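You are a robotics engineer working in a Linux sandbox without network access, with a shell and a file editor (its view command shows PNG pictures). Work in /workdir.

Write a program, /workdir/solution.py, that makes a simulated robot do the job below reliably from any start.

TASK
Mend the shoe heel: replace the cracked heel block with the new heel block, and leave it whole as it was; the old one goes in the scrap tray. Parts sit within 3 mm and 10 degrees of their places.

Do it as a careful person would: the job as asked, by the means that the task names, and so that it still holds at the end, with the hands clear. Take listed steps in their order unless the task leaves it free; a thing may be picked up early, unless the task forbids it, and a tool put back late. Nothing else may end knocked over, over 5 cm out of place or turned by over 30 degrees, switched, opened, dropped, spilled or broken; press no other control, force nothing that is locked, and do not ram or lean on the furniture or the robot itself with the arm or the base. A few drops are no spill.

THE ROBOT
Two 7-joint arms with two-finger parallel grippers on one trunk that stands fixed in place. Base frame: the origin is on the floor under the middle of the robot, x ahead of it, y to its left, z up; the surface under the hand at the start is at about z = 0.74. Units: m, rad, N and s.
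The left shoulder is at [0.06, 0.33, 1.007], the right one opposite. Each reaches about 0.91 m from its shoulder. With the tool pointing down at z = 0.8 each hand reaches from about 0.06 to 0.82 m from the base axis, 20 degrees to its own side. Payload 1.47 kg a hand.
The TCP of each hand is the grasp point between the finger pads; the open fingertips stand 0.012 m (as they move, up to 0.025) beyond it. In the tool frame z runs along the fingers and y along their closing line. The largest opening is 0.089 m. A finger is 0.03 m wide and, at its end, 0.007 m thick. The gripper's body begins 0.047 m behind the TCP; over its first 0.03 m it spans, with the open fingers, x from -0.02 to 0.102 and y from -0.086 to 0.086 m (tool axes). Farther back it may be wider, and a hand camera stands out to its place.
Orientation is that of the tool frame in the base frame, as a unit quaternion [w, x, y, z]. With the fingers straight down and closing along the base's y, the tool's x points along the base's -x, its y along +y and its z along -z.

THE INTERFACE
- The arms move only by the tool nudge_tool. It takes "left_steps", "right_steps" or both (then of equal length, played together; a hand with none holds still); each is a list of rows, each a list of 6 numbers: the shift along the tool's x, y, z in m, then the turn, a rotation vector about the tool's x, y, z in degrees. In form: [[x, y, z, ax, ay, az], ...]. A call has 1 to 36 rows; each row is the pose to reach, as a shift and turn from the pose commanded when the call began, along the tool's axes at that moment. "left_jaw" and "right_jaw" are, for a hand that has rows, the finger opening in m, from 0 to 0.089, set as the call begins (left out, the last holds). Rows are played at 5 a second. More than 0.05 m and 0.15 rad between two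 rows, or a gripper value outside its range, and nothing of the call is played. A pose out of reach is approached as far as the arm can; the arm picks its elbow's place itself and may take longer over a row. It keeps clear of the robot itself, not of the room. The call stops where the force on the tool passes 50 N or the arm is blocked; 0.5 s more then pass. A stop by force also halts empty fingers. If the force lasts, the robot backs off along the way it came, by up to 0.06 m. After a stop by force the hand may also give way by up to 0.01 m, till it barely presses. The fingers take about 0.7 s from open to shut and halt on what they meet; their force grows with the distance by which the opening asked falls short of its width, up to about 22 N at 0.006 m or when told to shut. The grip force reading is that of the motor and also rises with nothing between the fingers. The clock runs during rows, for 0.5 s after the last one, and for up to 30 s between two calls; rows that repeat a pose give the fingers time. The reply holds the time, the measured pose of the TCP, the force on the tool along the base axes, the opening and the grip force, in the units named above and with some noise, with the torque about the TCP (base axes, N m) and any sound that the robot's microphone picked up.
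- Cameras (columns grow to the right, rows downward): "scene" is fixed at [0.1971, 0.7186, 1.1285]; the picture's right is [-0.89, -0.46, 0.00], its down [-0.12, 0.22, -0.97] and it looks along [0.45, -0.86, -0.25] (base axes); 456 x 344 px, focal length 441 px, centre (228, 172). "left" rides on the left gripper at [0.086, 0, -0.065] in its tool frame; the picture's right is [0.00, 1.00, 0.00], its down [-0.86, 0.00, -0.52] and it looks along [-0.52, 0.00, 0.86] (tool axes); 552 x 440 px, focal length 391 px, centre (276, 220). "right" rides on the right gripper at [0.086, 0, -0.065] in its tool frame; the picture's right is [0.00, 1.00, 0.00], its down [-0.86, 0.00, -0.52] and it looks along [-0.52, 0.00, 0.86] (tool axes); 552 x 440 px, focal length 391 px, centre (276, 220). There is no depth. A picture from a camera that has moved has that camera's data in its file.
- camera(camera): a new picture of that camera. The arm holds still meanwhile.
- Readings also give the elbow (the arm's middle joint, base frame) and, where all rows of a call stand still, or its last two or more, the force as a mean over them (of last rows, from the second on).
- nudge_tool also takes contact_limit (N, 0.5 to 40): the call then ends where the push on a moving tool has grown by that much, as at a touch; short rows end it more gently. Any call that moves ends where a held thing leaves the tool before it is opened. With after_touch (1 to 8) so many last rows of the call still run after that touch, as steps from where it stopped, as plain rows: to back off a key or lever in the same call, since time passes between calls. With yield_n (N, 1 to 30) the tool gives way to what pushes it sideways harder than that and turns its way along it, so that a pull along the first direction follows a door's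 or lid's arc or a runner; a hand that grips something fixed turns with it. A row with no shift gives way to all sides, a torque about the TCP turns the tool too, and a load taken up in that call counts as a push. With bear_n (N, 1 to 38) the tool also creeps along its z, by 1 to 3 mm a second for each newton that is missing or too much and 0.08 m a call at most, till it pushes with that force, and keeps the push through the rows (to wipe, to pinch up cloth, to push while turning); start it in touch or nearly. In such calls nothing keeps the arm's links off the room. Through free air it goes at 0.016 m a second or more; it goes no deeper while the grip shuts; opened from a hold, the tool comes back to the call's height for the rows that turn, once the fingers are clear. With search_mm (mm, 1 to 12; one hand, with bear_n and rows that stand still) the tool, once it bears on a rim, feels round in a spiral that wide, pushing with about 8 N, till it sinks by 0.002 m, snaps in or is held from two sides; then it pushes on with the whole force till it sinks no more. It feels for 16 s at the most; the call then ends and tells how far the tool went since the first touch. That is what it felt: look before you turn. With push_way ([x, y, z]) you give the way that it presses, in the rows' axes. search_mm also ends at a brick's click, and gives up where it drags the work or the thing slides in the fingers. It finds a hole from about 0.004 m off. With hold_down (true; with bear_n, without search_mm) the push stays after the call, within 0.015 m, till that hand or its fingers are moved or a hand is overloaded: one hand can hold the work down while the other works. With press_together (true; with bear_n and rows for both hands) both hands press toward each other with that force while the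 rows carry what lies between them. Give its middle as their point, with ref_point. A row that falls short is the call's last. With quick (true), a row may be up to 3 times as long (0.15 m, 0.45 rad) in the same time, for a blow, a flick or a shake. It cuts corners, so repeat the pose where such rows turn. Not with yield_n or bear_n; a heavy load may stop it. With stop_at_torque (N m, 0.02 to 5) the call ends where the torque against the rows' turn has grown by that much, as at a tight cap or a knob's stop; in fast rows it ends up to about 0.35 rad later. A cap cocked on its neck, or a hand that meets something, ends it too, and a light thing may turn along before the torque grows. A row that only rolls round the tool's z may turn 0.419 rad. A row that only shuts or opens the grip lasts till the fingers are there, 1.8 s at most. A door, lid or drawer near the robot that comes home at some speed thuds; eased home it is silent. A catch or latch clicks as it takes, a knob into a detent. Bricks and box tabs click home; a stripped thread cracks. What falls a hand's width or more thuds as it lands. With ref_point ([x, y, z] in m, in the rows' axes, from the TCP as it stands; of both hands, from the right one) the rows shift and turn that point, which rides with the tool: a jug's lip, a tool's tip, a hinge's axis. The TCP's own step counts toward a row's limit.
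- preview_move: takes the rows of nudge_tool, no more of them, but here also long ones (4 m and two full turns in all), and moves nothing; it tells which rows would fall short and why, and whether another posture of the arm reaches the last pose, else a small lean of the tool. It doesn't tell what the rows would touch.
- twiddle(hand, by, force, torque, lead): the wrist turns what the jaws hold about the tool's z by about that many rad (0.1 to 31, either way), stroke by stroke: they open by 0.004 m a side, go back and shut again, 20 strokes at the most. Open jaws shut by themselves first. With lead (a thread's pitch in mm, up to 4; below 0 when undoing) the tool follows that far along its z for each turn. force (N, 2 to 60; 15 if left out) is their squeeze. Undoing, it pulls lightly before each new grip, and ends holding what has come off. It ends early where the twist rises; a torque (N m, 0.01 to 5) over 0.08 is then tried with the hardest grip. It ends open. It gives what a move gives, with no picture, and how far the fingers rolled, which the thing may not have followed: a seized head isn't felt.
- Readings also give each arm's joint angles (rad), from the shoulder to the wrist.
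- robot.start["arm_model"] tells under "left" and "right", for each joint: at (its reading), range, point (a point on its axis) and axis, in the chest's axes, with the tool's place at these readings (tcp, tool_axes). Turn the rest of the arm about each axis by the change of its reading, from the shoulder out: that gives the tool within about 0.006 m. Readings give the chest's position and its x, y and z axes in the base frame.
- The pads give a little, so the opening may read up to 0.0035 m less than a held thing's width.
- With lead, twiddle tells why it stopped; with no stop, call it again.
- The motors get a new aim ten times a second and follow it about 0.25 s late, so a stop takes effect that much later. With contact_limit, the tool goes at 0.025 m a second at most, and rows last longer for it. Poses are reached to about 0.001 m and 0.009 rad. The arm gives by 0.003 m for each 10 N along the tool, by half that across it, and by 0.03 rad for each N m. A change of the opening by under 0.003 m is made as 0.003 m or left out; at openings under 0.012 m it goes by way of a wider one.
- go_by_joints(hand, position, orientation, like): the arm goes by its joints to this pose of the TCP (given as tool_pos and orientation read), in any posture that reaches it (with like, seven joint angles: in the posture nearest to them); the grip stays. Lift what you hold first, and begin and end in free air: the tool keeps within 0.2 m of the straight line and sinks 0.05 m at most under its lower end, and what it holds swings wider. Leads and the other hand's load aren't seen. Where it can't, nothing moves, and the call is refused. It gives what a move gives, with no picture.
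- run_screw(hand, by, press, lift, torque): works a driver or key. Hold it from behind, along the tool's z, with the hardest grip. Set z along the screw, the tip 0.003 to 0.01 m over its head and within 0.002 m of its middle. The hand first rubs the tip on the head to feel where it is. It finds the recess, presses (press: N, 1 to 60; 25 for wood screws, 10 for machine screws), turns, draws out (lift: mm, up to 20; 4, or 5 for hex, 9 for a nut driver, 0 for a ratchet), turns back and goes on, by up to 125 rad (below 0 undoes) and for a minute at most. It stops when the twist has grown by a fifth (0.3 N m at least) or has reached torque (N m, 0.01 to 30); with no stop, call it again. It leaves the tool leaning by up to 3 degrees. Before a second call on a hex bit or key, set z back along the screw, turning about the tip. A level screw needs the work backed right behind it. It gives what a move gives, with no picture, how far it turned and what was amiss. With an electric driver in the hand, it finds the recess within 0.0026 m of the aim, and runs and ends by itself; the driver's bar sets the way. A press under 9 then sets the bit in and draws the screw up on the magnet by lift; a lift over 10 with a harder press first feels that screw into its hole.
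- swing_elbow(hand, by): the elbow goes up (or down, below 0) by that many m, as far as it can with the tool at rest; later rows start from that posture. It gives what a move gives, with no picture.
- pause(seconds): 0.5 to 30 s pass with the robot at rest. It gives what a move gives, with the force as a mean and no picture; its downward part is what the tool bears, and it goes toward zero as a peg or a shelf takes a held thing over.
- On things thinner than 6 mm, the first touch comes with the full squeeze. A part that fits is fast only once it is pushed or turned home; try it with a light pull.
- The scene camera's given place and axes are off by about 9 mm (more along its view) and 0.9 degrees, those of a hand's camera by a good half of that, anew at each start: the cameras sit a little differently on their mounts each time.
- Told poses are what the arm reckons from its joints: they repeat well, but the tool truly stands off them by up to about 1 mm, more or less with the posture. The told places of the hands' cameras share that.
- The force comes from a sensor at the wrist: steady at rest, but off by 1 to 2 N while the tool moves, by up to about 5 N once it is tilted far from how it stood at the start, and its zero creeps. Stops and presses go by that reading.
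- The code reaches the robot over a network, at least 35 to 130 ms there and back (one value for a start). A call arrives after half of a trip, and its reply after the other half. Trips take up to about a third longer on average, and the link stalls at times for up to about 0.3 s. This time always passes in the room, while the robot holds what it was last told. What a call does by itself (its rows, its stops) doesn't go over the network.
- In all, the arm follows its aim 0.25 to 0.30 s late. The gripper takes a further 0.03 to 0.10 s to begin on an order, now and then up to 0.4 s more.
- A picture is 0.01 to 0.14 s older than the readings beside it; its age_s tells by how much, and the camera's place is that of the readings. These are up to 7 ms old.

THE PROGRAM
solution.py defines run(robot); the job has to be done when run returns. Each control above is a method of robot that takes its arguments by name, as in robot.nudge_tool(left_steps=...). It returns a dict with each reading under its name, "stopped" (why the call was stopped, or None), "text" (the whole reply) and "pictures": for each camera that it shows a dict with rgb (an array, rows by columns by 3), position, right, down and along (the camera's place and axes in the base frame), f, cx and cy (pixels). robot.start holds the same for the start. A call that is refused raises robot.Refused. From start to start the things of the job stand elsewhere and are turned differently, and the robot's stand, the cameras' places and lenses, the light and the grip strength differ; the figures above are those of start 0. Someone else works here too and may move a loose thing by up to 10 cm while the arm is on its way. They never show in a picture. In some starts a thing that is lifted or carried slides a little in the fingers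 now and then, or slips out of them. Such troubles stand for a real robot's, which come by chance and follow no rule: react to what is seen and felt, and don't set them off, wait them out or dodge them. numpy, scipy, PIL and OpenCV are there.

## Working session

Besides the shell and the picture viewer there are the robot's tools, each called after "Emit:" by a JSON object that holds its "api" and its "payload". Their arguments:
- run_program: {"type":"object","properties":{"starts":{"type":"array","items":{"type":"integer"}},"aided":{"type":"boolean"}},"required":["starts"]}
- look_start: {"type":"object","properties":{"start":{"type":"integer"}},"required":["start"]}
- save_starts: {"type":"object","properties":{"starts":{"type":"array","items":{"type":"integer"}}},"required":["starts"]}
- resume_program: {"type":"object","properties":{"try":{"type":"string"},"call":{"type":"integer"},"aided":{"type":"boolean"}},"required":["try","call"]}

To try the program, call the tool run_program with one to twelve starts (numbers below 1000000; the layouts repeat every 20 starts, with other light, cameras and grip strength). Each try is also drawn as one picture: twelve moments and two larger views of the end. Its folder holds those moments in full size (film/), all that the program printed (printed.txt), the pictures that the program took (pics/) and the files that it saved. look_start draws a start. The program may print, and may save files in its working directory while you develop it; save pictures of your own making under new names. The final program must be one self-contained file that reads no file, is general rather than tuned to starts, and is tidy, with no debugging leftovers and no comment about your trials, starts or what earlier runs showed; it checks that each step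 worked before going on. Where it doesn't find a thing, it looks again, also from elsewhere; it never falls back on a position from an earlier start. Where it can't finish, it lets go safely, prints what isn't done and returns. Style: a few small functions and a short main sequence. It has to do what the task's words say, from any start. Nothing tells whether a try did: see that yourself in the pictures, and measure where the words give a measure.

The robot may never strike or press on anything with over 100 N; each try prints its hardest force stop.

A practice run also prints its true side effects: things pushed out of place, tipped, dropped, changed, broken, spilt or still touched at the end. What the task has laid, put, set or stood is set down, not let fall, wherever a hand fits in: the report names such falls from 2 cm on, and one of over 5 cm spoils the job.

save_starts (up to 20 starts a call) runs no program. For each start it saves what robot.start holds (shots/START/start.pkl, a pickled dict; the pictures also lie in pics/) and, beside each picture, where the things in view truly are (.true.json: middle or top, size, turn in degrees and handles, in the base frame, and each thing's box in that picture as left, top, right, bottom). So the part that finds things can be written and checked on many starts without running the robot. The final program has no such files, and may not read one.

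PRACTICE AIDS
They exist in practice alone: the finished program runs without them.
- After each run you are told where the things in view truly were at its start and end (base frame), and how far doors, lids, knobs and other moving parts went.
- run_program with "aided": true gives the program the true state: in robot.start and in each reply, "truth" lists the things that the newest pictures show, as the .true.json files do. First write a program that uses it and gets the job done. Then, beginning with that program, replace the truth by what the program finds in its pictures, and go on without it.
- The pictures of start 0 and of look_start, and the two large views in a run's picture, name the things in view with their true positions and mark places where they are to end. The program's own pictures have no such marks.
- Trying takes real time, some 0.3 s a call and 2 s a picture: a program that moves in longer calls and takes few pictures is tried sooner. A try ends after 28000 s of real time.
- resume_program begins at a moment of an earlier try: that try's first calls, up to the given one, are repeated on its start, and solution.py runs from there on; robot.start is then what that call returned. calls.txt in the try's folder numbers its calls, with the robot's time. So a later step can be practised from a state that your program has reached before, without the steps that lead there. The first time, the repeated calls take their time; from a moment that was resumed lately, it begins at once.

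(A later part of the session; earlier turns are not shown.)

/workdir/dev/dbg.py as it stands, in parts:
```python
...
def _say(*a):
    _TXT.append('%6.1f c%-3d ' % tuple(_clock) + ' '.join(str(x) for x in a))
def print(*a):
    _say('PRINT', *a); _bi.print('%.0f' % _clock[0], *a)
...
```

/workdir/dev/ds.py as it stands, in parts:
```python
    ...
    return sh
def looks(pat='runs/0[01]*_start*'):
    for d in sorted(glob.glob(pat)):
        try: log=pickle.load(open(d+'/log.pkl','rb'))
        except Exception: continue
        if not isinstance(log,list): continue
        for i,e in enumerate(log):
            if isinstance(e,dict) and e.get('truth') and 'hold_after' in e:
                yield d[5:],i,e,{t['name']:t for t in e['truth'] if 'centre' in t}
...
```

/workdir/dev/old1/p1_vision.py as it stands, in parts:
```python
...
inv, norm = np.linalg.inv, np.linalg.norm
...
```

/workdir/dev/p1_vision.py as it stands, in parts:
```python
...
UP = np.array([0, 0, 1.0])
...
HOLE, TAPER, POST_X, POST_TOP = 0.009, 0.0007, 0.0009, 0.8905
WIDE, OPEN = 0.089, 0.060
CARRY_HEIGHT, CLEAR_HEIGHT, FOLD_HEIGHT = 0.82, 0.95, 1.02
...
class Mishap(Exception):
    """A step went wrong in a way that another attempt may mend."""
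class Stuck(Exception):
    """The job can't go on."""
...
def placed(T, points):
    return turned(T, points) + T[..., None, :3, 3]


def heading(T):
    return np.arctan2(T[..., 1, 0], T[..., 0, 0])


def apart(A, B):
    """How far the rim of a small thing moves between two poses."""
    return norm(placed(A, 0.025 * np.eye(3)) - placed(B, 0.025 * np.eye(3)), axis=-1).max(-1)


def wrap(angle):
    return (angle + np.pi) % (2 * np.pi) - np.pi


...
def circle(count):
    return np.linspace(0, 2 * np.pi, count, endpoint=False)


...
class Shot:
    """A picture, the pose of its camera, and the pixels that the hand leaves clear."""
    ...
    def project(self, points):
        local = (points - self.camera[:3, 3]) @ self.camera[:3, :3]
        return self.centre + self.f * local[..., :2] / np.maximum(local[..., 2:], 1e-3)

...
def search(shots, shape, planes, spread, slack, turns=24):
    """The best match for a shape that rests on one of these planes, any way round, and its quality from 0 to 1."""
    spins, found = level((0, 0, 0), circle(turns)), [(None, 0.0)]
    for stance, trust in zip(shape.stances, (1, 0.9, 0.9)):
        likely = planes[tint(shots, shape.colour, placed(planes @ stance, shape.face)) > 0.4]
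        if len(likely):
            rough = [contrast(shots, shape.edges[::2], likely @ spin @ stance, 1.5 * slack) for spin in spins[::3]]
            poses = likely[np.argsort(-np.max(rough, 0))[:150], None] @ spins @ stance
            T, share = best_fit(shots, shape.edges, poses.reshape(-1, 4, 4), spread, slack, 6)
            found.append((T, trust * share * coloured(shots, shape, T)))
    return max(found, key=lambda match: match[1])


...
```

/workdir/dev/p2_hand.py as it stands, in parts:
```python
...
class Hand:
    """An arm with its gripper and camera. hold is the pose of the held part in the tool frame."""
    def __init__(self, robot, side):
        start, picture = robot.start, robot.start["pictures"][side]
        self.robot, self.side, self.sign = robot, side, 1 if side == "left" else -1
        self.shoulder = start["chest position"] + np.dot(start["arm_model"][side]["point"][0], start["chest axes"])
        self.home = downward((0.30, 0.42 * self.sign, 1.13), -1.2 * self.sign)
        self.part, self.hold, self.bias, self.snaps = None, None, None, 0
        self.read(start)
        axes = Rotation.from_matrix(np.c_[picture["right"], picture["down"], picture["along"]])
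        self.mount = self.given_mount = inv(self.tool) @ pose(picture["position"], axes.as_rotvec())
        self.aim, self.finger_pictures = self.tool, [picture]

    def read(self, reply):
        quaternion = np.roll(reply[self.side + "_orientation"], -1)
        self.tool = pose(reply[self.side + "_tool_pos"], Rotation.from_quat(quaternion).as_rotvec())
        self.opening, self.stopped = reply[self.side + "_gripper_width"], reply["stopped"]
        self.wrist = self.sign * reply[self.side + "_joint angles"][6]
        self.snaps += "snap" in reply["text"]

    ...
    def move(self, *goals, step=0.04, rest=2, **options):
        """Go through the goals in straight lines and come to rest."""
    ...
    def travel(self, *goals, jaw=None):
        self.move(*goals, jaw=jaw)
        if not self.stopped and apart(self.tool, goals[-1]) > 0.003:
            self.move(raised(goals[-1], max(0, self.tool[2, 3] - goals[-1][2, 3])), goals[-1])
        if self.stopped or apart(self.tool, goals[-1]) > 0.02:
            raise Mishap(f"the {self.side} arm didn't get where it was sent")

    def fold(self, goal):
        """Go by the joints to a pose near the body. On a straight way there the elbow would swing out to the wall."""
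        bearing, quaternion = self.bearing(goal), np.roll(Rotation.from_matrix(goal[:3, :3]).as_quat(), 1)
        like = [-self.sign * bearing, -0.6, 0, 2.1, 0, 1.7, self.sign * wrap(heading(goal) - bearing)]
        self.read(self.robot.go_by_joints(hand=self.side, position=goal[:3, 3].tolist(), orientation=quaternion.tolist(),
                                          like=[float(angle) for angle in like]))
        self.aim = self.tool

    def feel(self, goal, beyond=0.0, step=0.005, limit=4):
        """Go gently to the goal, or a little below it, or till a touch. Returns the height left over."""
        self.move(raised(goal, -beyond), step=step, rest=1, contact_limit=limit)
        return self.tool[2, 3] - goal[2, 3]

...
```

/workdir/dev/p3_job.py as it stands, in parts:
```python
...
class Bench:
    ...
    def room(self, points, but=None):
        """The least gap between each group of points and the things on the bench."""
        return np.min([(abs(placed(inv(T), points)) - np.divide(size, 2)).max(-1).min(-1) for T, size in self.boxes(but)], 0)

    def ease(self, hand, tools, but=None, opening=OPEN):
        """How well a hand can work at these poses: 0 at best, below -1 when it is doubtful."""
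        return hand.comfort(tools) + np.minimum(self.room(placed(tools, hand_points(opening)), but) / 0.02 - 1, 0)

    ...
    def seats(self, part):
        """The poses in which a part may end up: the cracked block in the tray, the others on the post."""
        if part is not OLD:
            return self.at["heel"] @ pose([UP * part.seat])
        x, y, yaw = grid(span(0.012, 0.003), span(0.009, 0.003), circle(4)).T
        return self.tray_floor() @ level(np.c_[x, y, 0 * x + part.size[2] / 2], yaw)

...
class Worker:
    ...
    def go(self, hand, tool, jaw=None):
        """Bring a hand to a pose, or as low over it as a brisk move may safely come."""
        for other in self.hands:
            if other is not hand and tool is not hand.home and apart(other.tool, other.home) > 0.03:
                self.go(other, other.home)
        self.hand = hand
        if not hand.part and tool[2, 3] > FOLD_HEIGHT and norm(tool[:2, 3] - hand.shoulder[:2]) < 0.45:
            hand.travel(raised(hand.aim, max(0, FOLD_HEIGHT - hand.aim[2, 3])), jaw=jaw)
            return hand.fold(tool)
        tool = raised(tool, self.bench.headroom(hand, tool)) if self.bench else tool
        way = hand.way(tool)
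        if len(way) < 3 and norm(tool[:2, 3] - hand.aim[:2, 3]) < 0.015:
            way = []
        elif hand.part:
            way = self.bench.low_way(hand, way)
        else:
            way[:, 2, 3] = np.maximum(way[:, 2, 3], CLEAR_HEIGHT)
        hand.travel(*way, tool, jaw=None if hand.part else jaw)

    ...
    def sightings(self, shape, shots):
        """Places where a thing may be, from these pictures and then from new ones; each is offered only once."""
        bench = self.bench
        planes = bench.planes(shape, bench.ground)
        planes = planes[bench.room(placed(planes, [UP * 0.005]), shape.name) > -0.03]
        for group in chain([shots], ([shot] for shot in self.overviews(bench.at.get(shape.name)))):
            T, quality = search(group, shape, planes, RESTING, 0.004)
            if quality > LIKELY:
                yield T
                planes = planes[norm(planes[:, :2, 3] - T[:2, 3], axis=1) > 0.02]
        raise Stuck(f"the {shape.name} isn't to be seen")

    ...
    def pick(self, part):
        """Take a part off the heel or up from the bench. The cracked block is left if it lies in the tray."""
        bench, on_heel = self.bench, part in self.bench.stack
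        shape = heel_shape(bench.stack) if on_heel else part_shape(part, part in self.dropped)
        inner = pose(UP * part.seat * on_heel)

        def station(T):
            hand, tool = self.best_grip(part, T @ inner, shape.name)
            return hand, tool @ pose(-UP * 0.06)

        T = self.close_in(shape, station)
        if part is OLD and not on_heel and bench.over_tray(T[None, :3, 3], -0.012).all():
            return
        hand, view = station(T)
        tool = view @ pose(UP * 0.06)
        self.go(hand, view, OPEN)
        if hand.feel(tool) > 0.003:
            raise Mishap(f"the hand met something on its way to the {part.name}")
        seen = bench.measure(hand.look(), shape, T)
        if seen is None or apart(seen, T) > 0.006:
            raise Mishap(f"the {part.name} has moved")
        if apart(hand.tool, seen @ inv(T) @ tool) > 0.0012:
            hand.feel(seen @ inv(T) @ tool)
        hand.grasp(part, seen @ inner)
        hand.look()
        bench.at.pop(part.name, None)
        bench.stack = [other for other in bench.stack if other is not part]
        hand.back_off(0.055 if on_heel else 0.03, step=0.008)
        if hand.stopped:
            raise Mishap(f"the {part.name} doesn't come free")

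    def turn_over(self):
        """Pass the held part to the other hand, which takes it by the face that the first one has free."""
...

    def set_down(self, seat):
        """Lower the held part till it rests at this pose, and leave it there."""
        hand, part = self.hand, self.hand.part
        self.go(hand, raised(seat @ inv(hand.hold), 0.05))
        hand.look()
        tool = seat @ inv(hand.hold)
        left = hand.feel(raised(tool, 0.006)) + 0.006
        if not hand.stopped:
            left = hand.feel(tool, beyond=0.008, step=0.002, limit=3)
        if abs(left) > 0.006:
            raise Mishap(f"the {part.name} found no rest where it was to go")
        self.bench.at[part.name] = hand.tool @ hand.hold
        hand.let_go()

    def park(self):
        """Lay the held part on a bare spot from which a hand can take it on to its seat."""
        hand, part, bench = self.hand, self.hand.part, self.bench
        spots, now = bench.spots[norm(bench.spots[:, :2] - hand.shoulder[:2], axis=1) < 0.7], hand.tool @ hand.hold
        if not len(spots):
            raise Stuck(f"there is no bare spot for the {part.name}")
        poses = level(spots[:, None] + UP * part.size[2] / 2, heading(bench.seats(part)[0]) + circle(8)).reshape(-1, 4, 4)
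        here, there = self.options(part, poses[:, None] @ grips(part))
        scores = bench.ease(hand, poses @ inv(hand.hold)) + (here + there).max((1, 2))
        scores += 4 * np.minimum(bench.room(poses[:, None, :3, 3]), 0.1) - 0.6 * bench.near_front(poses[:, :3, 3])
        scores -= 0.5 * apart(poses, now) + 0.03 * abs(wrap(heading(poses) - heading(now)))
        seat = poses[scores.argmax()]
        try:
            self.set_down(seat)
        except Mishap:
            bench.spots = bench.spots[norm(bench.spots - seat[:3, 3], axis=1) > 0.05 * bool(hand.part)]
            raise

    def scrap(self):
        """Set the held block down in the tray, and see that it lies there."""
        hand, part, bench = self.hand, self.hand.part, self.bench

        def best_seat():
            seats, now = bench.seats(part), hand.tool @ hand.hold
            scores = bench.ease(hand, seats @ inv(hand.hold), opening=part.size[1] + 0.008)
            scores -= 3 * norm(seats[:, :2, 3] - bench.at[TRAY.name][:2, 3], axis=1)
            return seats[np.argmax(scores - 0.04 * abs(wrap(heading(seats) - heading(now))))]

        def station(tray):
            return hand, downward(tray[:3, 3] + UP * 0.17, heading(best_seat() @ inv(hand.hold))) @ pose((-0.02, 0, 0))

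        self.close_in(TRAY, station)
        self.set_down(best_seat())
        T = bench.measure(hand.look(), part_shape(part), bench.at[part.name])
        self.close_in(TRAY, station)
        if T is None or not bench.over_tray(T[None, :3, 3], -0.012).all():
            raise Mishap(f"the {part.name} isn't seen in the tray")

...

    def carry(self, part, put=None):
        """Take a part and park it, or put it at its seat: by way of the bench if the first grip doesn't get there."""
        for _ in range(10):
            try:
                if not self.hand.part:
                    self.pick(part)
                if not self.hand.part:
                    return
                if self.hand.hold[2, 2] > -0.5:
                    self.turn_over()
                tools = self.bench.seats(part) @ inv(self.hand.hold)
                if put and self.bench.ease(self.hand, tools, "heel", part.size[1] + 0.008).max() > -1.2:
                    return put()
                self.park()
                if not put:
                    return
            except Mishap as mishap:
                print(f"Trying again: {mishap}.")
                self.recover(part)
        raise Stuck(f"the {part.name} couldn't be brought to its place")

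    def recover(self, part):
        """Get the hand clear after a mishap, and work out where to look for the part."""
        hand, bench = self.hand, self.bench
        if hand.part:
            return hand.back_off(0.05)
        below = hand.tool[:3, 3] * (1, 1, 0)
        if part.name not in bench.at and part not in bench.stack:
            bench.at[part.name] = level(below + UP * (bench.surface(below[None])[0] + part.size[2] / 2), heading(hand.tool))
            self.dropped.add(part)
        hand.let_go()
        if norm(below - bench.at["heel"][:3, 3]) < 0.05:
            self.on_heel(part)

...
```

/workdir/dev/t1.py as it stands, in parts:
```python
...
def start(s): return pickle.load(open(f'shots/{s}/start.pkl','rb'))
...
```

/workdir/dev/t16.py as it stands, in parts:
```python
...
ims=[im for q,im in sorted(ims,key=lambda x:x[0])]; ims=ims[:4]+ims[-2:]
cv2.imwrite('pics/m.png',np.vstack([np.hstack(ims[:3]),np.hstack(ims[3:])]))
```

```bash
cd /workdir && grep -h " J " runs/017_start19/log.txt runs/017_start0/log.txt | cut -c1-260; awk '$1>160 && $1<200' runs/017_start19/log.txt | cut -c1-220; echo; awk '$1>200 && $1<222' runs/017_start26/log.txt | cut -c1-220
```

```text
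   3.6 c2      J l [0.3002, 0.4197, 1.1294] E [-0.0851, 0.282, 1.2629] [-0.328, -0.716, -0.019, 2.18, -0.01, 1.676, -1.543] [-0.36 -0.6   0.    2.1   0.    1.7  -1.56]  
   6.2 c4      J r [0.3301, -0.2002, 1.1504] E [-0.036, -0.3829, 1.2839] [0.492, -0.553, -0.026, 2.019, -0.017, 1.674, -2.325] [ 0.45 -0.6   0.    2.1   0.    1.7  -2.34]  
   9.4 c7      J r [0.2998, -0.4205, 1.1297] E [-0.0841, -0.2821, 1.2632] [-0.33, -0.714, -0.019, 2.178, -0.01, 1.676, -1.541] [-0.36 -0.6   0.    2.1   0.    1.7  -1.56]  
  12.3 c9      J l [0.3295, 0.1994, 1.1502] E [-0.0381, 0.3791, 1.2841] [0.464, -0.553, -0.007, 2.019, -0.007, 1.674, -2.337] [ 0.45 -0.6   0.    2.1   0.    1.7  -2.34]  
  15.9 c12     J l [0.35, 0.0011, 1.1499] E [0.0789, 0.316, 1.3039] [1.04, -0.101, -0.176, 1.625, -0.017, 1.613, -2.278] [ 0.85 -0.6   0.    2.1   0.    1.7  -2.29]  
 121.2 c74     J l [0.2994, 0.4198, 1.1302] E [-0.0839, 0.282, 1.2631] [-0.33, -0.712, -0.016, 2.175, -0.012, 1.681, -1.543] [-0.36 -0.6   0.    2.1   0.    1.7  -1.56]  
 160.6 c93     J r [0.2998, -0.4198, 1.1295] E [-0.083, -0.2801, 1.263] [-0.342, -0.712, -0.009, 2.176, -0.009, 1.679, -1.546] [-0.36 -0.6   0.    2.1   0.    1.7  -1.56]  
 248.6 c149    J l [0.299, 0.4196, 1.1305] E [-0.0851, 0.2819, 1.2629] [-0.326, -0.716, -0.019, 2.176, -0.012, 1.681, -1.543] [-0.36 -0.6   0.    2.1   0.    1.7  -1.56]  
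 250.6 c151    J r [0.2999, -0.4198, 1.1295] E [-0.083, -0.2801, 1.263] [-0.34, -0.712, -0.01, 2.176, -0.009, 1.679, -1.546] [-0.36 -0.6   0.    2.1   0.    1.7  -1.56]  
   3.5 c2      J l [0.2996, 0.4202, 1.1298] E [-0.085, 0.281, 1.2631] [-0.33, -0.716, -0.017, 2.178, -0.012, 1.677, -1.541] [-0.36 -0.6   0.    2.1   0.    1.7  -1.56]  
   6.5 c4      J r [0.3303, -0.2, 1.1498] E [-0.037, -0.3792, 1.284] [0.464, -0.552, -0.01, 2.018, -0.005, 1.676, -2.335] [ 0.45 -0.6   0.    2.1   0.    1.7  -2.34]  
   9.9 c7      J r [0.2997, -0.4205, 1.13] E [-0.0841, -0.282, 1.2628] [-0.33, -0.714, -0.019, 2.176, -0.01, 1.679, -1.545] [-0.36 -0.6   0.    2.1   0.    1.7  -1.56]  
  12.9 c9      J l [0.3302, 0.1996, 1.1502] E [-0.038, 0.3789, 1.2841] [0.464, -0.553, -0.009, 2.019, -0.007, 1.672, -2.339] [ 0.45 -0.6   0.    2.1   0.    1.7  -2.34]  
  16.8 c12     J l [0.3498, 0.0004, 1.1495] E [0.0799, 0.315, 1.3038] [1.049, -0.096, -0.183, 1.62, -0.017, 1.618, -2.279] [ 0.85 -0.6   0.    2.1   0.    1.7  -2.29]  
 114.5 c63     J l [0.3001, 0.42, 1.1304] E [-0.084, 0.2818, 1.263] [-0.33, -0.714, -0.017, 2.176, -0.01, 1.677, -1.545] [-0.36 -0.6   0.    2.1   0.    1.7  -1.56]  
 150.1 c82     J r [0.2987, -0.4201, 1.1304] E [-0.0859, -0.2831, 1.262] [-0.318, -0.717, -0.024, 2.178, -0.017, 1.679, -1.536] [-0.36 -0.6   0.    2.1   0.    1.7  -1.56]  
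 217.3 c119    J l [0.3, 0.4198, 1.1302] E [-0.084, 0.2811, 1.2631] [-0.332, -0.712, -0.016, 2.175, -0.01, 1.679, -1.548] [-0.36 -0.6   0.    2.1   0.    1.7  -1.56]  
 219.5 c121    J r [0.3002, -0.4197, 1.1302] E [-0.0849, -0.284, 1.2631] [-0.316, -0.714, -0.026, 2.176, -0.016, 1.677, -1.536] [-0.36 -0.6   0.    2.1   0.    1.7  -1.56]  
 160.6 c93     J r [0.2998, -0.4198, 1.1295] E [-0.083, -0.2801, 1.263] [-0.342, -0.712, -0.009, 2.176, -0.009, 1.679, -1.546] [-0.36 -0.6   0.    2.1   0.    1.7  -1.56]  
 164.9 c94      l 19 {'left_jaw': 0.06} [0.4599, 0.5793, 0.8244] F [0.0, -0.1, 0.3] w 0.0595 j7 -110 E [0.1642, 0.379, 1.281]  
 164.9 c94  LOOK #27 left (0.4599 0.5793 0.8244) y-74.7 t0.1
 164.9 c95    match heel band gold 27 q 0.95 moved 0.7 (0.4585 0.5808 0.7442) y-75.0 t0.2 ERR -0.5 -0.2 0.2 yaw 0.0 (true tilt 0) 0.1s
 166.3 c96      l 3 {'left_jaw': 0.06} [0.4604, 0.5782, 0.8253] F [-0.3, -0.1, 0.2] w 0.0595 j7 -109 E [0.1643, 0.3779, 1.2818]  
 166.3 c96  >> feel (0.4591 0.5788 0.7650) y-75.0 t0.2
 169.7 c97      l 14 {'contact_limit': 4} [0.4594, 0.5789, 0.765] F [-0.3, -0.2, -0.5] w 0.0595 j7 -112 E [0.1979, 0.3929, 1.2629]  
 169.7 c97  << left -0.0 mm
 169.7 c97  LOOK #28 left (0.4594 0.5789 0.7650) y-75.2 t0.1
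 169.7 c98    match heel band gold 28 q 0.17 moved 60.4 (0.4470 0.5868 0.7505) y117.8 t22.0 ERR 32.0 95.8 6.5 yaw -166.2 (true tilt 0) 0.2s
 169.7 c98  PRINT Trying again: the heel band has moved.
 169.7 c98  >> recover heel band
 171.6 c99      l 4 {'left_jaw': 0.0665} [0.4593, 0.5788, 0.765] F [-0.2, -0.2, -0.3] w 0.0664 j7 -112 E [0.1979, 0.3929, 1.2629]  
 173.2 c100     l 5  [0.4593, 0.5793, 0.8154] F [-0.3, 0.0, 0.3] w 0.0664 j7 -110 E [0.169, 0.381, 1.2791]  
 173.2 c100 >> pick heel band
 174.4 c101     l 3 {'left_jaw': 0.06} [0.4591, 0.5787, 0.8246] F [-0.1, -0.3, 0.0] w 0.0595 j7 -109 E [0.163, 0.3791, 1.2819]  
 174.4 c101 LOOK #29 left (0.4591 0.5787 0.8246) y-74.8 t0.1
 174.4 c102   match heel band gold 29 q 0.01 moved 15.2 (0.4516 0.5941 0.7445) y-74.4 t0.0 ERR 36.6 103.1 0.5 yaw 1.6 (true tilt 0) 0.2s
 174.4 c102   search heel band gold [29] 19968 24  q 0.85 (0.4152 0.4910 0.7446) y-76.6 t0.0 ERR 0.2 -0.0 0.6 yaw -0.6 (true tilt 0) 0.2s
 178.3 c103     l 14 {'left_jaw': 0.06} [0.416, 0.4884, 0.8258] F [-0.3, -0.3, 0.1] w 0.0595 j7 -100 E [0.1021, 0.3499, 1.3013]  
 178.3 c103 LOOK #30 left (0.4160 0.4884 0.8258) y-76.4 t0.2
 178.3 c104   match heel band gold 30 q 0.95 moved 0.5 (0.4152 0.4913 0.7445) y-76.2 t0.0 ERR 0.2 0.3 0.5 yaw -0.2 (true tilt 0) 0.1s
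 179.7 c105     l 3 {'left_jaw': 0.06} [0.4154, 0.4894, 0.8259] F [-0.3, -0.2, -0.1] w 0.0595 j7 -100 E [0.1021, 0.3499, 1.3013]  
 179.7 c105 >> feel (0.4157 0.4894 0.7653) y-76.2 t0.0
 183.0 c106     l 14 {'contact_limit': 4} [0.4159, 0.4897, 0.765] F [0.2, -0.4, 0.3] w 0.0595 j7 -102 E [0.1518, 0.363, 1.288]  
 183.0 c106 << left -0.3 mm
 183.0 c106 LOOK #31 left (0.4159 0.4897 0.7650) y-76.4 t0.2
 183.0 c107   match heel band gold 31 q 0.95 moved 0.3 (0.4154 0.4912 0.7447) y-76.3 t0.0 ERR 0.4 0.2 0.7 yaw -0.3 (true tilt 0) 0.1s
 185.0 c108     l 5 {'left_jaw': 0.0} [0.4158, 0.4897, 0.7652] F [0.1, -0.3, 0.0] w 0.0428 j7 -102 E [0.1518, 0.363, 1.288]  
 185.0 c108 LOOK #32 left (0.4158 0.4897 0.7652) y-76.4 t0.2
 185.0 c109   hold heel band q 0.00 at [-1.5  0.  20.5] change [ 0. -0.  0.] [-0.  0. -0.] bias [-0.1 -0.  -0.2] ERR 0.4 0.3 0.7 yaw -0.4 (true tilt 0)
 186.8 c110     l 6  [0.4158, 0.4898, 0.795] F [-0.1, -0.3, -0.3] w 0.0 j7 -101 E [0.127, 0.356, 1.296] stopped in row 6 (left hand): the held thing left the tool; the commanded pose is now the  
 186.8 c110 PRINT Trying again: the heel band slipped out of the fingers.
 186.8 c110 >> recover heel band
 188.4 c111     l 4 {'left_jaw': 0.007} [0.4159, 0.4898, 0.795] F [-0.1, -0.3, -0.3] w 0.0081 j7 -101 E [0.127, 0.356, 1.296]  
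 190.0 c112     l 5  [0.4161, 0.4894, 0.845] F [-0.2, -0.6, 0.0] w 0.0081 j7 -100 E [0.0888, 0.3459, 1.3031]  
 190.0 c112 >> pick heel band
 191.2 c113     l 3 {'left_jaw': 0.06} [0.416, 0.4879, 0.8253] F [-0.4, -0.2, 0.0] w 0.0601 j7 -100 E [0.103, 0.3501, 1.3012]  
 191.2 c113 LOOK #33 left (0.4160 0.4879 0.8253) y-76.4 t0.3
 191.2 c114   match heel band gold 33 q 0.95 moved 6.1 (0.4154 0.4957 0.7445) y-81.8 t0.0 ERR -0.6 -0.3 0.5 yaw 0.2 (true tilt 0) 0.1s
 192.6 c115     l 3 {'left_jaw': 0.06} [0.4163, 0.4941, 0.8252] F [-0.1, -0.3, 0.1] w 0.0601 j7 -106 E [0.1051, 0.3511, 1.3]  
 192.6 c115 >> feel (0.4157 0.4938 0.7653) y-81.8 t0.0
 195.8 c116     l 13 {'contact_limit': 4} [0.4161, 0.4933, 0.7653] F [-0.4, -0.1, 0.0] w 0.0601 j7 -108 E [0.153, 0.3641, 1.288]  
 195.8 c116 << left -0.0 mm
 195.8 c116 LOOK #34 left (0.4161 0.4933 0.7653) y-81.6 t0.3
 195.8 c117   match heel band gold 34 q 0.94 moved 0.3 (0.4157 0.4959 0.7447) y-81.9 t0.0 ERR -0.3 -0.1 0.7 yaw 0.1 (true tilt 0) 0.1s
 197.8 c118     l 5 {'left_jaw': 0.0} [0.416, 0.4932, 0.7654] F [-0.1, 0.1, 0.1] w 0.0428 j7 -109 E [0.153, 0.3641, 1.288]  
 197.8 c118 LOOK #35 left (0.4160 0.4932 0.7654) y-82.1 t0.3
 197.8 c119   hold heel band q 0.00 at [-2.7  0.  20.7] change [0. 0. 0.] [0. 0. 0.] bias [-0.2 -0.1 -0.1] ERR -0.5 -0.1 -0.3 yaw -0.1 (true tilt 0)
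 199.7 c120     l 6  [0.4161, 0.4932, 0.7953] F [-0.1, 0.1, -0.2] w 0.0428 j7 -107 E [0.1279, 0.357, 1.296]  
 199.7 c120 >> mount

 201.4 c114     l 5  [0.6323, 0.1113, 0.9495] F [-0.3, -0.3, 0.4] w 0.0499 j7 -79 E [0.2121, 0.1812, 1.215]  
 201.4 c114 >> on_heel heel band
 202.7 c115     l 3 {'left_jaw': 0.06} [0.6326, 0.1133, 0.9602] F [-0.3, -0.1, 0.3] w 0.0601 j7 -79 E [0.212, 0.1829, 1.2172]  
 202.7 c115 LOOK #33 left (0.6326 0.1133 0.9602) y-83.4 t0.1
 202.7 c116   match heel red 33 q 0.45 moved 0.3 (0.6325 0.1130 0.0001) y-83.9 t0.0 ERR 0.5 -1.0 0.1 yaw 1.1 (true tilt 0) 0.0s
 202.7 c116   match heel gold 33 q 0.92 moved 0.4 (0.6323 0.1134 -0.0001) y-83.9 t0.0 ERR 0.3 -0.6 -0.1 yaw 1.1 (true tilt 0) 0.2s
 202.7 c116 >> pick rubber heel tip
 207.0 c117     l 17 {'left_jaw': 0.06} [0.6205, 0.4086, 0.8253] F [-0.2, -0.1, 0.4] w 0.0601 j7 -116 E [0.2579, 0.2461, 1.2129]  
 207.0 c117 LOOK #34 left (0.6205 0.4086 0.8253) y-84.9 t0.1
 207.0 c118   match rubber heel tip black 34 q 0.93 moved 1.6 (0.6197 0.4085 0.7451) y-84.7 t0.3 ERR -0.3 -0.5 0.1 yaw 0.3 (true tilt 0) 0.1s
 208.6 c119     l 3 {'left_jaw': 0.06} [0.6195, 0.4065, 0.8255] F [-0.3, -0.2, 0.4] w 0.0601 j7 -115 E [0.257, 0.245, 1.2129]  
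 208.6 c119 >> feel (0.6198 0.4065 0.7653) y-84.7 t0.3
 212.1 c120     l 14 {'contact_limit': 4} [0.6195, 0.4067, 0.7651] F [-0.1, -0.4, 0.1] w 0.0601 j7 -118 E [0.2768, 0.2432, 1.1911]  
 212.1 c120 << left -0.2 mm
 212.1 c120 LOOK #35 left (0.6195 0.4067 0.7651) y-84.7 t0.5
 212.1 c121   match rubber heel tip black 35 q 0.00 moved 1.1 (0.6206 0.4090 0.7451) y-85.8 t0.3 ERR 55.6 -52.0 0.1 yaw 0.2 (true tilt 0) 0.0s
 212.1 c121 PRINT Trying again: the rubber heel tip has moved.
 212.1 c121 >> recover rubber heel tip
 213.8 c122     l 4 {'left_jaw': 0.0671} [0.6194, 0.4065, 0.7653] F [-0.1, -0.5, 0.2] w 0.0667 j7 -118 E [0.2768, 0.2432, 1.1911]  
 215.4 c123     l 5  [0.6197, 0.4064, 0.815] F [-0.1, -0.4, 0.1] w 0.0667 j7 -116 E [0.2591, 0.2441, 1.211]  
 215.4 c123 >> pick rubber heel tip
 216.7 c124     l 3 {'left_jaw': 0.06} [0.619, 0.4061, 0.8249] F [-0.3, -0.4, 0.4] w 0.0601 j7 -115 E [0.2569, 0.2439, 1.2129]  
 216.7 c124 LOOK #36 left (0.6190 0.4061 0.8249) y-84.7 t0.2
 216.7 c125   match rubber heel tip black 36 q 0.00 moved 1.3 (0.6208 0.4092 0.7451) y-85.0 t0.3 ERR 55.8 -51.8 0.1 yaw 1.0 (true tilt 0) 0.0s
 216.7 c125   search rubber heel tip black [36] 20023 24  q 0.80 (0.5642 0.4600 0.7455) y-86.3 t0.0 ERR -0.8 -1.0 0.5 yaw -0.3 (true tilt 0) 0.1s
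 220.1 c126     l 13 {'left_jaw': 0.06} [0.5645, 0.4578, 0.8253] F [-0.1, -0.4, 0.4] w 0.0601 j7 -122 E [0.2318, 0.267, 1.2411]  
 220.1 c126 LOOK #37 left (0.5645 0.4578 0.8253) y-86.4 t0.2
 220.1 c127   match rubber heel tip black 37 q 0.91 moved 0.8 (0.5649 0.4599 0.7453) y-86.1 t0.0 ERR -0.1 -1.1 0.3 yaw -0.1 (true tilt 0) 0.1s
 221.6 c128     l 3 {'left_jaw': 0.06} [0.5653, 0.4586, 0.8256] F [-0.2, -0.6, 0.2] w 0.0601 j7 -123 E [0.2329, 0.267, 1.2411]  
 221.6 c128 >> feel (0.5650 0.4579 0.7655) y-86.1 t0.0
```

```bash
cd /workdir && cat > dev/t20.py <<'EOF'
import pickle,glob,cv2,numpy as np,sys
sys.path.insert(0,'dev')
from p1_vision import *
k=int(sys.argv[1]); best={}
for d in sorted(glob.glob('runs/0[01]*_start*')):
    if d[5:8]<'009' or d[5:8] in('012','015','016'): continue
    n=int(d.split('start')[1])%20
    best[n]=d
ims=[]
for n in range(20):
    if n not in best: ims.append(np.zeros((264,331,3),np.uint8)); continue
    e=pickle.load(open(best[n]+'/log.pkl','rb'))[k]; im=e['pic']['rgb'][...,::-1].copy(); sh=Shot(e['pic'],e['tool']@e['mount'])
    s=1 if k==1 else -1
    for y in (0.4,0.5,0.6,0.7):
        p=sh.project(np.array([(x,s*y,0.74) for x in np.arange(0.35,0.71,0.05)]))
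        for q in p: cv2.circle(im,tuple(int(v) for v in q),3,(255,0,0) if y!=0.6 else (0,0,255),-1)
    im=cv2.resize(im,(331,264),interpolation=cv2.INTER_AREA); cv2.putText(im,str(n),(4,20),0,0.8,(255,0,0),2); ims.append(im)
cv2.imwrite('pics/m.png',np.vstack([np.hstack(ims[i:i+5]) for i in range(0,20,5)]))
EOF
python3 dev/t20.py 1
```

```text
Traceback (most recent call last):
  File "/workdir/dev/t20.py", line 12, in <module>
    e=pickle.load(open(best[n]+'/log.pkl','rb'))[k]; im=e['pic']['rgb'][...,::-1].copy(); sh=Shot(e['pic'],e['tool']@e['mount'])
                  ~~~~^^^^^^^^^^^^^^^^^^^^^^^^^
FileNotFoundError: [Errno 2] No such file or directory: 'runs/010_start17/log.pkl'
```

View /workdir/pics/m.png

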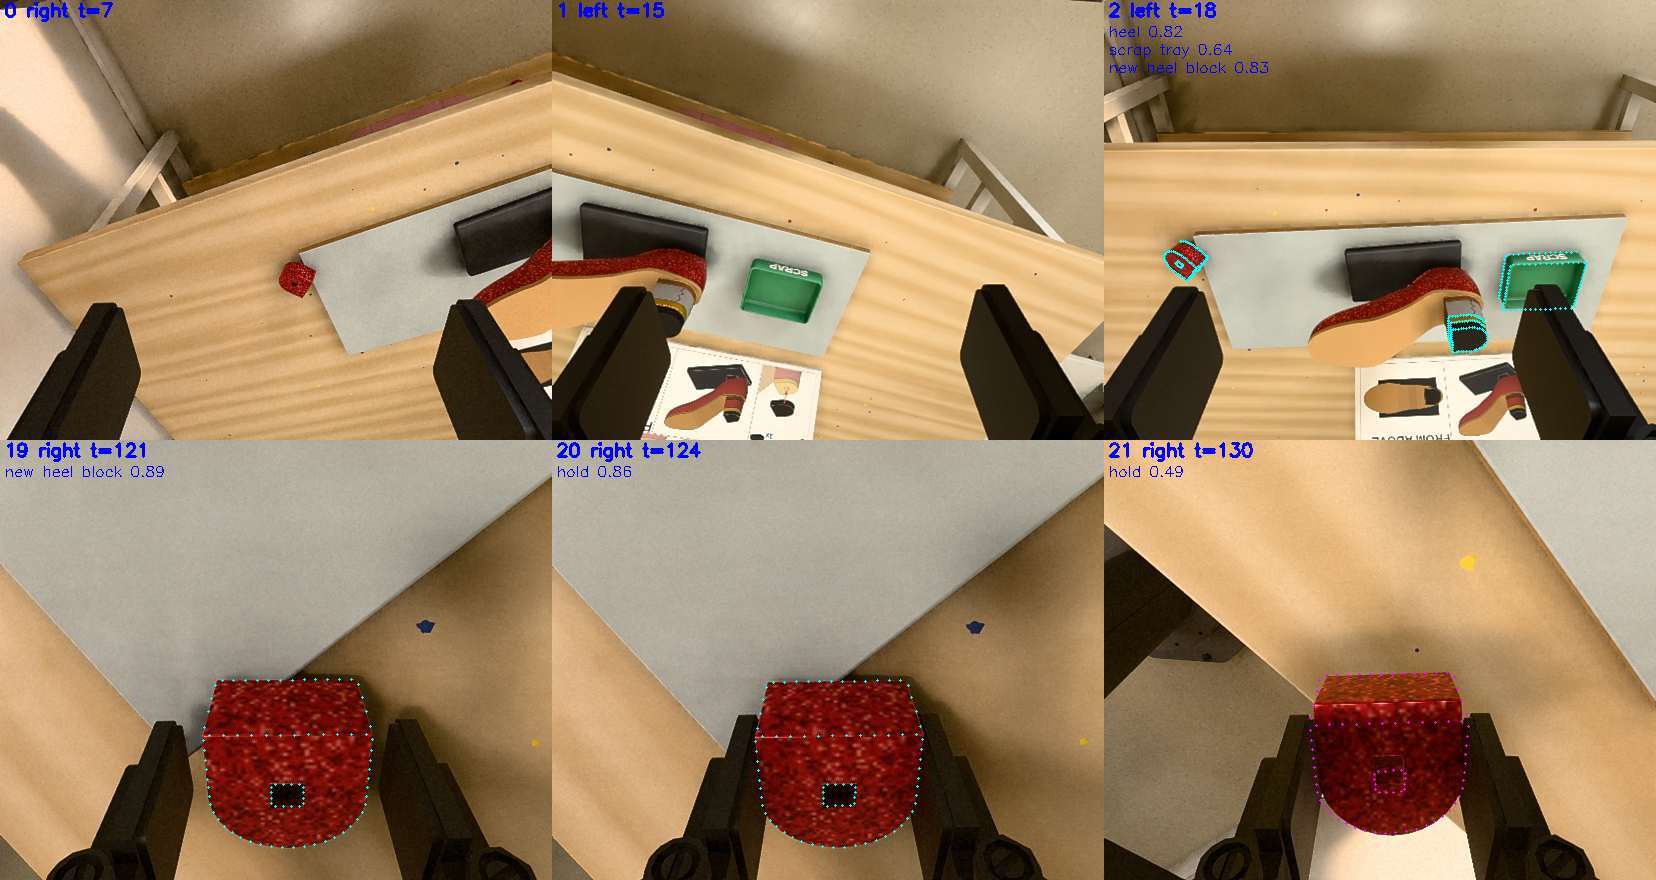

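```bash
cd /workdir && sed -i "s/in('012','015','016')/in('010','012','015','016')/" dev/t20.py && python3 dev/t20.py 1
```

```text
(no output)
```

View /workdir/pics/m.png

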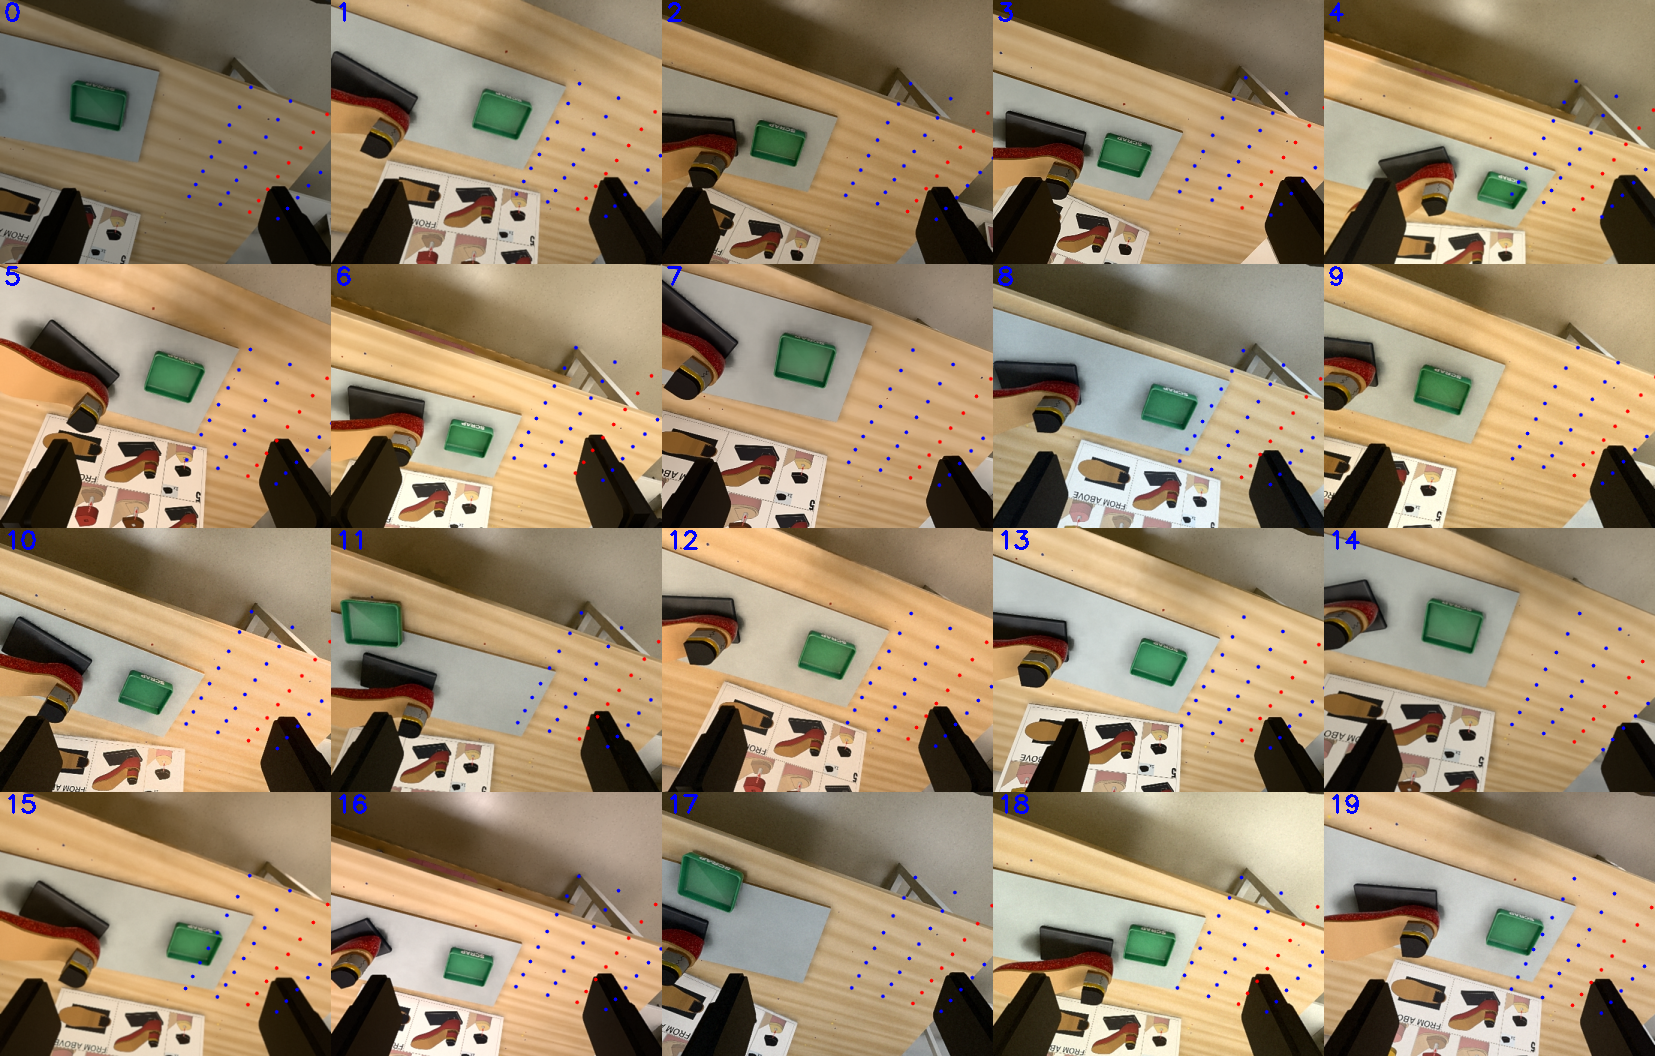

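```bash
cd /workdir && cat > dev/slips.py <<'EOF'
import glob,re,pickle,numpy as np,sys
for d in sorted(glob.glob('runs/0*_start*')):
    try: L=open(d+'/log.txt').read().split('\n'); log=pickle.load(open(d+'/log.pkl','rb'))
    except Exception: continue
    if d[5:8]<(sys.argv[1] if len(sys.argv)>1 else '008'): continue
    for k,l in enumerate(L):
        m=re.search(r'PRINT.*the (.*) slipped',l)
        if not m: continue
        t=float(l.split()[0]); name=m.group(1)
        step=[x for x in L[:k] if '>>' in x and 'feel' not in x][-1].split('>>')[1][:30]
        mv=re.search(r'([lr]) (\d+) .*?\[([-\d., ]+)\]',L[k-1]); row=re.search(r'in row (\d+)',L[k-1])
        rest=[x for e in log if e['t']>t for x in (e.get('truth') or []) if x['name']==name]
        print(d[5:],t,name,'|',step,'|',mv.group(1),'row',row and row.group(1),'of',mv.group(2),mv.group(3),'-> ',rest and (rest[0]['centre'],rest[0].get('tilt')))
EOF
python3 dev/slips.py
```

```text
008_start2 289.9 rubber heel tip |  lower (0.5918 0.3372 0.7648)  | l row 6 of 6 0.5915, 0.3366, 0.7957 ->  ([0.571, 0.413, 0.745], 0)
009_start11 217.0 rubber heel tip |  mount | l row 10 of 11 0.6495, 0.1566, 0.952 ->  ([0.666, 0.389, 0.757], 0)
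009_start2 150.8 heel band |  mount | l row 4 of 16 0.5453, 0.4358, 0.9412 ->  ([0.543, 0.473, 0.744], 0)
009_start2 172.6 heel band |  lower (0.5450 0.4730 0.7653)  | l row 6 of 6 0.5452, 0.4731, 0.7949 ->  ([0.541, 0.473, 0.744], 0)
011_start7 59.3 heel band |  lower (0.4846 0.0229 0.9013)  | l row 5 of 9 0.4845, 0.0235, 0.9391 ->  ([0.485, 0.024, 0.88], 0)
011_start9 58.0 heel band |  lower (0.5323 -0.0061 0.9012) | l row 6 of 9 0.5322, -0.0055, 0.9404 ->  ([0.532, -0.003, 0.88], 0)
011_start9 77.2 heel band |  park | l row 15 of 17 0.6184, 0.417, 0.8623 ->  ([0.633, 0.449, 0.744], 0)
013_start10 60.8 heel band |  pick heel band | l row 7 of 9 0.6092, 0.0838, 0.951 ->  ([0.61, 0.085, 0.88], 0)
014_start19 59.5 heel band |  pick heel band | l row 5 of 9 0.5152, 0.1276, 0.9356 ->  ([0.515, 0.13, 0.88], 0)
014_start19 73.8 heel band |  pick heel band | l row 6 of 9 0.5161, 0.1274, 0.9474 ->  ([0.514, 0.13, 0.88], 0)
014_start22 33.5 rubber heel tip |  pick rubber heel tip | l row 5 of 9 0.6023, 0.0682, 0.9468 ->  ([0.602, 0.071, 0.892], 0)
014_start22 102.7 cracked heel block |  pick cracked heel block | l row 9 of 9 0.6023, 0.0695, 0.9406 ->  ([0.602, 0.07, 0.863], 0)
014_start28 89.0 cracked heel block |  pick cracked heel block | l row 9 of 9 0.5439, 0.0733, 0.9416 ->  ([0.491, -0.506, 0.022], 90)
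014_start33 129.9 new heel block |  mount | r row 17 of 23 0.4974, -0.0585, 0.9501 ->  ([0.471, -0.132, 0.775], 90)
014_start33 165.3 new heel block |  turn_over | l row 11 of 31 0.4093, 0.0137, 0.8387 ->  ([0.362, -0.011, 0.752], 0)
017_start19 57.9 heel band |  pick heel band | l row 5 of 9 0.5152, 0.1275, 0.9333 ->  ([0.514, 0.13, 0.88], 0)
017_start19 186.8 heel band |  pick heel band | l row 6 of 6 0.4158, 0.4898, 0.795 ->  ([0.416, 0.496, 0.744], 0)
```

```bash
cd /workdir && python3 - <<'EOF'
p='dev/p2_hand.py'; s=open(p).read()
a=s.index("    def fold(self"); b=s.index("    def feel(self")
s=s[:a]+'''    def fold(self, goal):
        """Go by the joints to a pose near the body; on a straight way there the elbow would swing far out."""
        bearing, quaternion = self.bearing(goal), np.roll(Rotation.from_matrix(goal[:3, :3]).as_quat(), 1)
        like = np.array([-self.sign * bearing, -0.6, 0, 2.1, 0, 1.7, self.sign * wrap(heading(goal) - bearing)])
        with suppress(self.robot.Refused):
            self.read(self.robot.go_by_joints(hand=self.side, position=goal[:3, 3].tolist(),
                                              orientation=quaternion.tolist(), like=like.tolist()))
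            self.aim = self.tool
        return apart(self.tool, goal) < 0.01

'''+s[b:]
s=s.replace('''        if self.stopped or apart(self.tool, goals[-1]) > 0.02:
''','''        self.knocks += bool(self.stopped)
        if self.stopped and self.knocks > 1:
            raise Stuck(f"something is in the way of the {self.side} arm")
        if self.stopped or apart(self.tool, goals[-1]) > 0.02:
''')
s=s.replace("self.part, self.hold, self.bias, self.snaps = None, None, None, 0","self.part, self.hold, self.bias, self.snaps, self.knocks = None, None, None, 0, 0")
open(p,'w').write(s)

p='dev/p3_job.py'; s=open(p).read()
s=s.replace('''            return hand.fold(tool)
''','''            if hand.fold(tool):
                return
''')
s=s.replace('''        planes = planes[bench.room(placed(planes, [UP * 0.005]), shape.name) > -0.03]
''','''        places = planes[:, :3, 3]
        reach = np.min([norm(places[:, :2] - hand.shoulder[:2], axis=1) for hand in self.hands], 0)
        planes = planes[(reach < REACH) & (bench.room(places[:, None] + UP * 0.005, shape.name) > -0.003)]
''')
s=s.replace('''    def set_down(self, seat):
        """Lower the held part till it rests at this pose, and leave it there."""''','''    def set_down(self, seat, leeway):
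        """Lower the held part till it rests at this pose, or within leeway of it, and leave it there."""''')
s=s.replace("        if abs(left) > 0.006:","        if not -0.006 < left < leeway:")
s=s.replace("            self.set_down(seat)\n","            self.set_down(seat, 0.016)\n").replace("self.set_down(best_seat())","self.set_down(best_seat(), 0.006)")
a=s.index("    def carry(self"); b=s.index("    def recover(self")
s=s[:a]+'''    def carry(self, part, put=None):
        """Take a part and park it, or put it at its seat. A grip that can't get there, or failed, is changed on the bench."""
        for _ in range(12):
            try:
                fresh = not self.hand.part
                if fresh and not self.pick(part):
                    return
                if self.hand.hold[2, 2] > -0.5:
                    self.turn_over()
                tools = self.bench.seats(part) @ inv(self.hand.hold)
                if put and fresh and self.bench.ease(self.hand, tools, "heel", part.size[1] + 0.008).max() > -1.2:
                    return put()
                self.park()
                if not put:
                    return
            except Mishap as mishap:
                print(f"Trying again: {mishap}.")
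                self.recover(part)
        raise Stuck(f"the {part.name} couldn't be brought to its place")

'''+s[b:]
s=s.replace('''        """Take a part off the heel or up from the bench. The cracked block is left if it lies in the tray."""''','''        """Take a part off the heel or up from the bench. False if it is the cracked block and lies in the tray."""''')
s=s.replace('''-0.012).all():
            return
        hand, view = station(T)''','''-0.012).all():
            return False
        hand, view = station(T)''')
s=s.replace('''            raise Mishap(f"the {part.name} doesn't come free")
''','''            raise Mishap(f"the {part.name} doesn't come free")
        return True
''')
open(p,'w').write(s)
p='dev/p1_vision.py'; s=open(p).read()
s=s.replace("WIDE, OPEN = 0.089, 0.060","WIDE, OPEN, REACH = 0.089, 0.060, 0.73")
s=s.replace("(1, 0.9, 0.9)","(1, 0.8, 0.8)")
open(p,'w').write(s)
EOF
cat > dev/drop.py <<'EOF'


# ---- stress test: let the held part go at a random point of a carry
import zlib as _z
_DROPS = {}
_travel = Hand.travel
def _drop_travel(self, *goals, jaw=None):
    if not _DROPS:
        rng = np.random.default_rng(_z.crc32(self.robot.start['pictures']['scene']['rgb'].tobytes()) + SEED)
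        _DROPS.update(rng=rng, n=0, at=set(rng.choice(8, 2, replace=False).tolist()))
    if self.part and len(goals) > 3:
        _DROPS['n'] += 1
        if _DROPS['n'] - 1 in _DROPS['at']:
            k = int(_DROPS['rng'].integers(1, len(goals)))
            part = self.part
            self.move(*goals[:k], rest=0)
            self.part = None
            _bi.print('DROP', part.name, self.tool[:3, 3].round(3)); _say('DROP', part.name)
            self.move(*goals[k:k + 2], jaw=0.07, rest=2)
            self.move(jaw=0.0, rest=4)
            raise Mishap(f"the {part.name} slipped out of the fingers")
    return _travel(self, *goals, jaw=jaw)
Hand.travel = _drop_travel
EOF
cat > dev/build.sh <<'EOF'
#!/bin/bash
cd /workdir
cat dev/p1_vision.py dev/p2_hand.py dev/p3_job.py > dev/core.py
if [ "$1" = final ]; then cp dev/core.py solution.py; else cat dev/core.py dev/dbg.py > solution.py; fi
if [ "$1" = drop ]; then cat dev/drop.py >> solution.py; echo "SEED = ${2:-0}" >> solution.py; fi
python3 -c "import solution" && wc -l solution.py
EOF
dev/build.sh drop 0; python3 - <<'EOF'
import sys; sys.path.insert(0,'/workdir/dev')
from ds import *
# where does the survey's reach / room filter leave the true things?
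import json
for n in range(20):
    pass
EOF
```

```text
1111 solution.py
```

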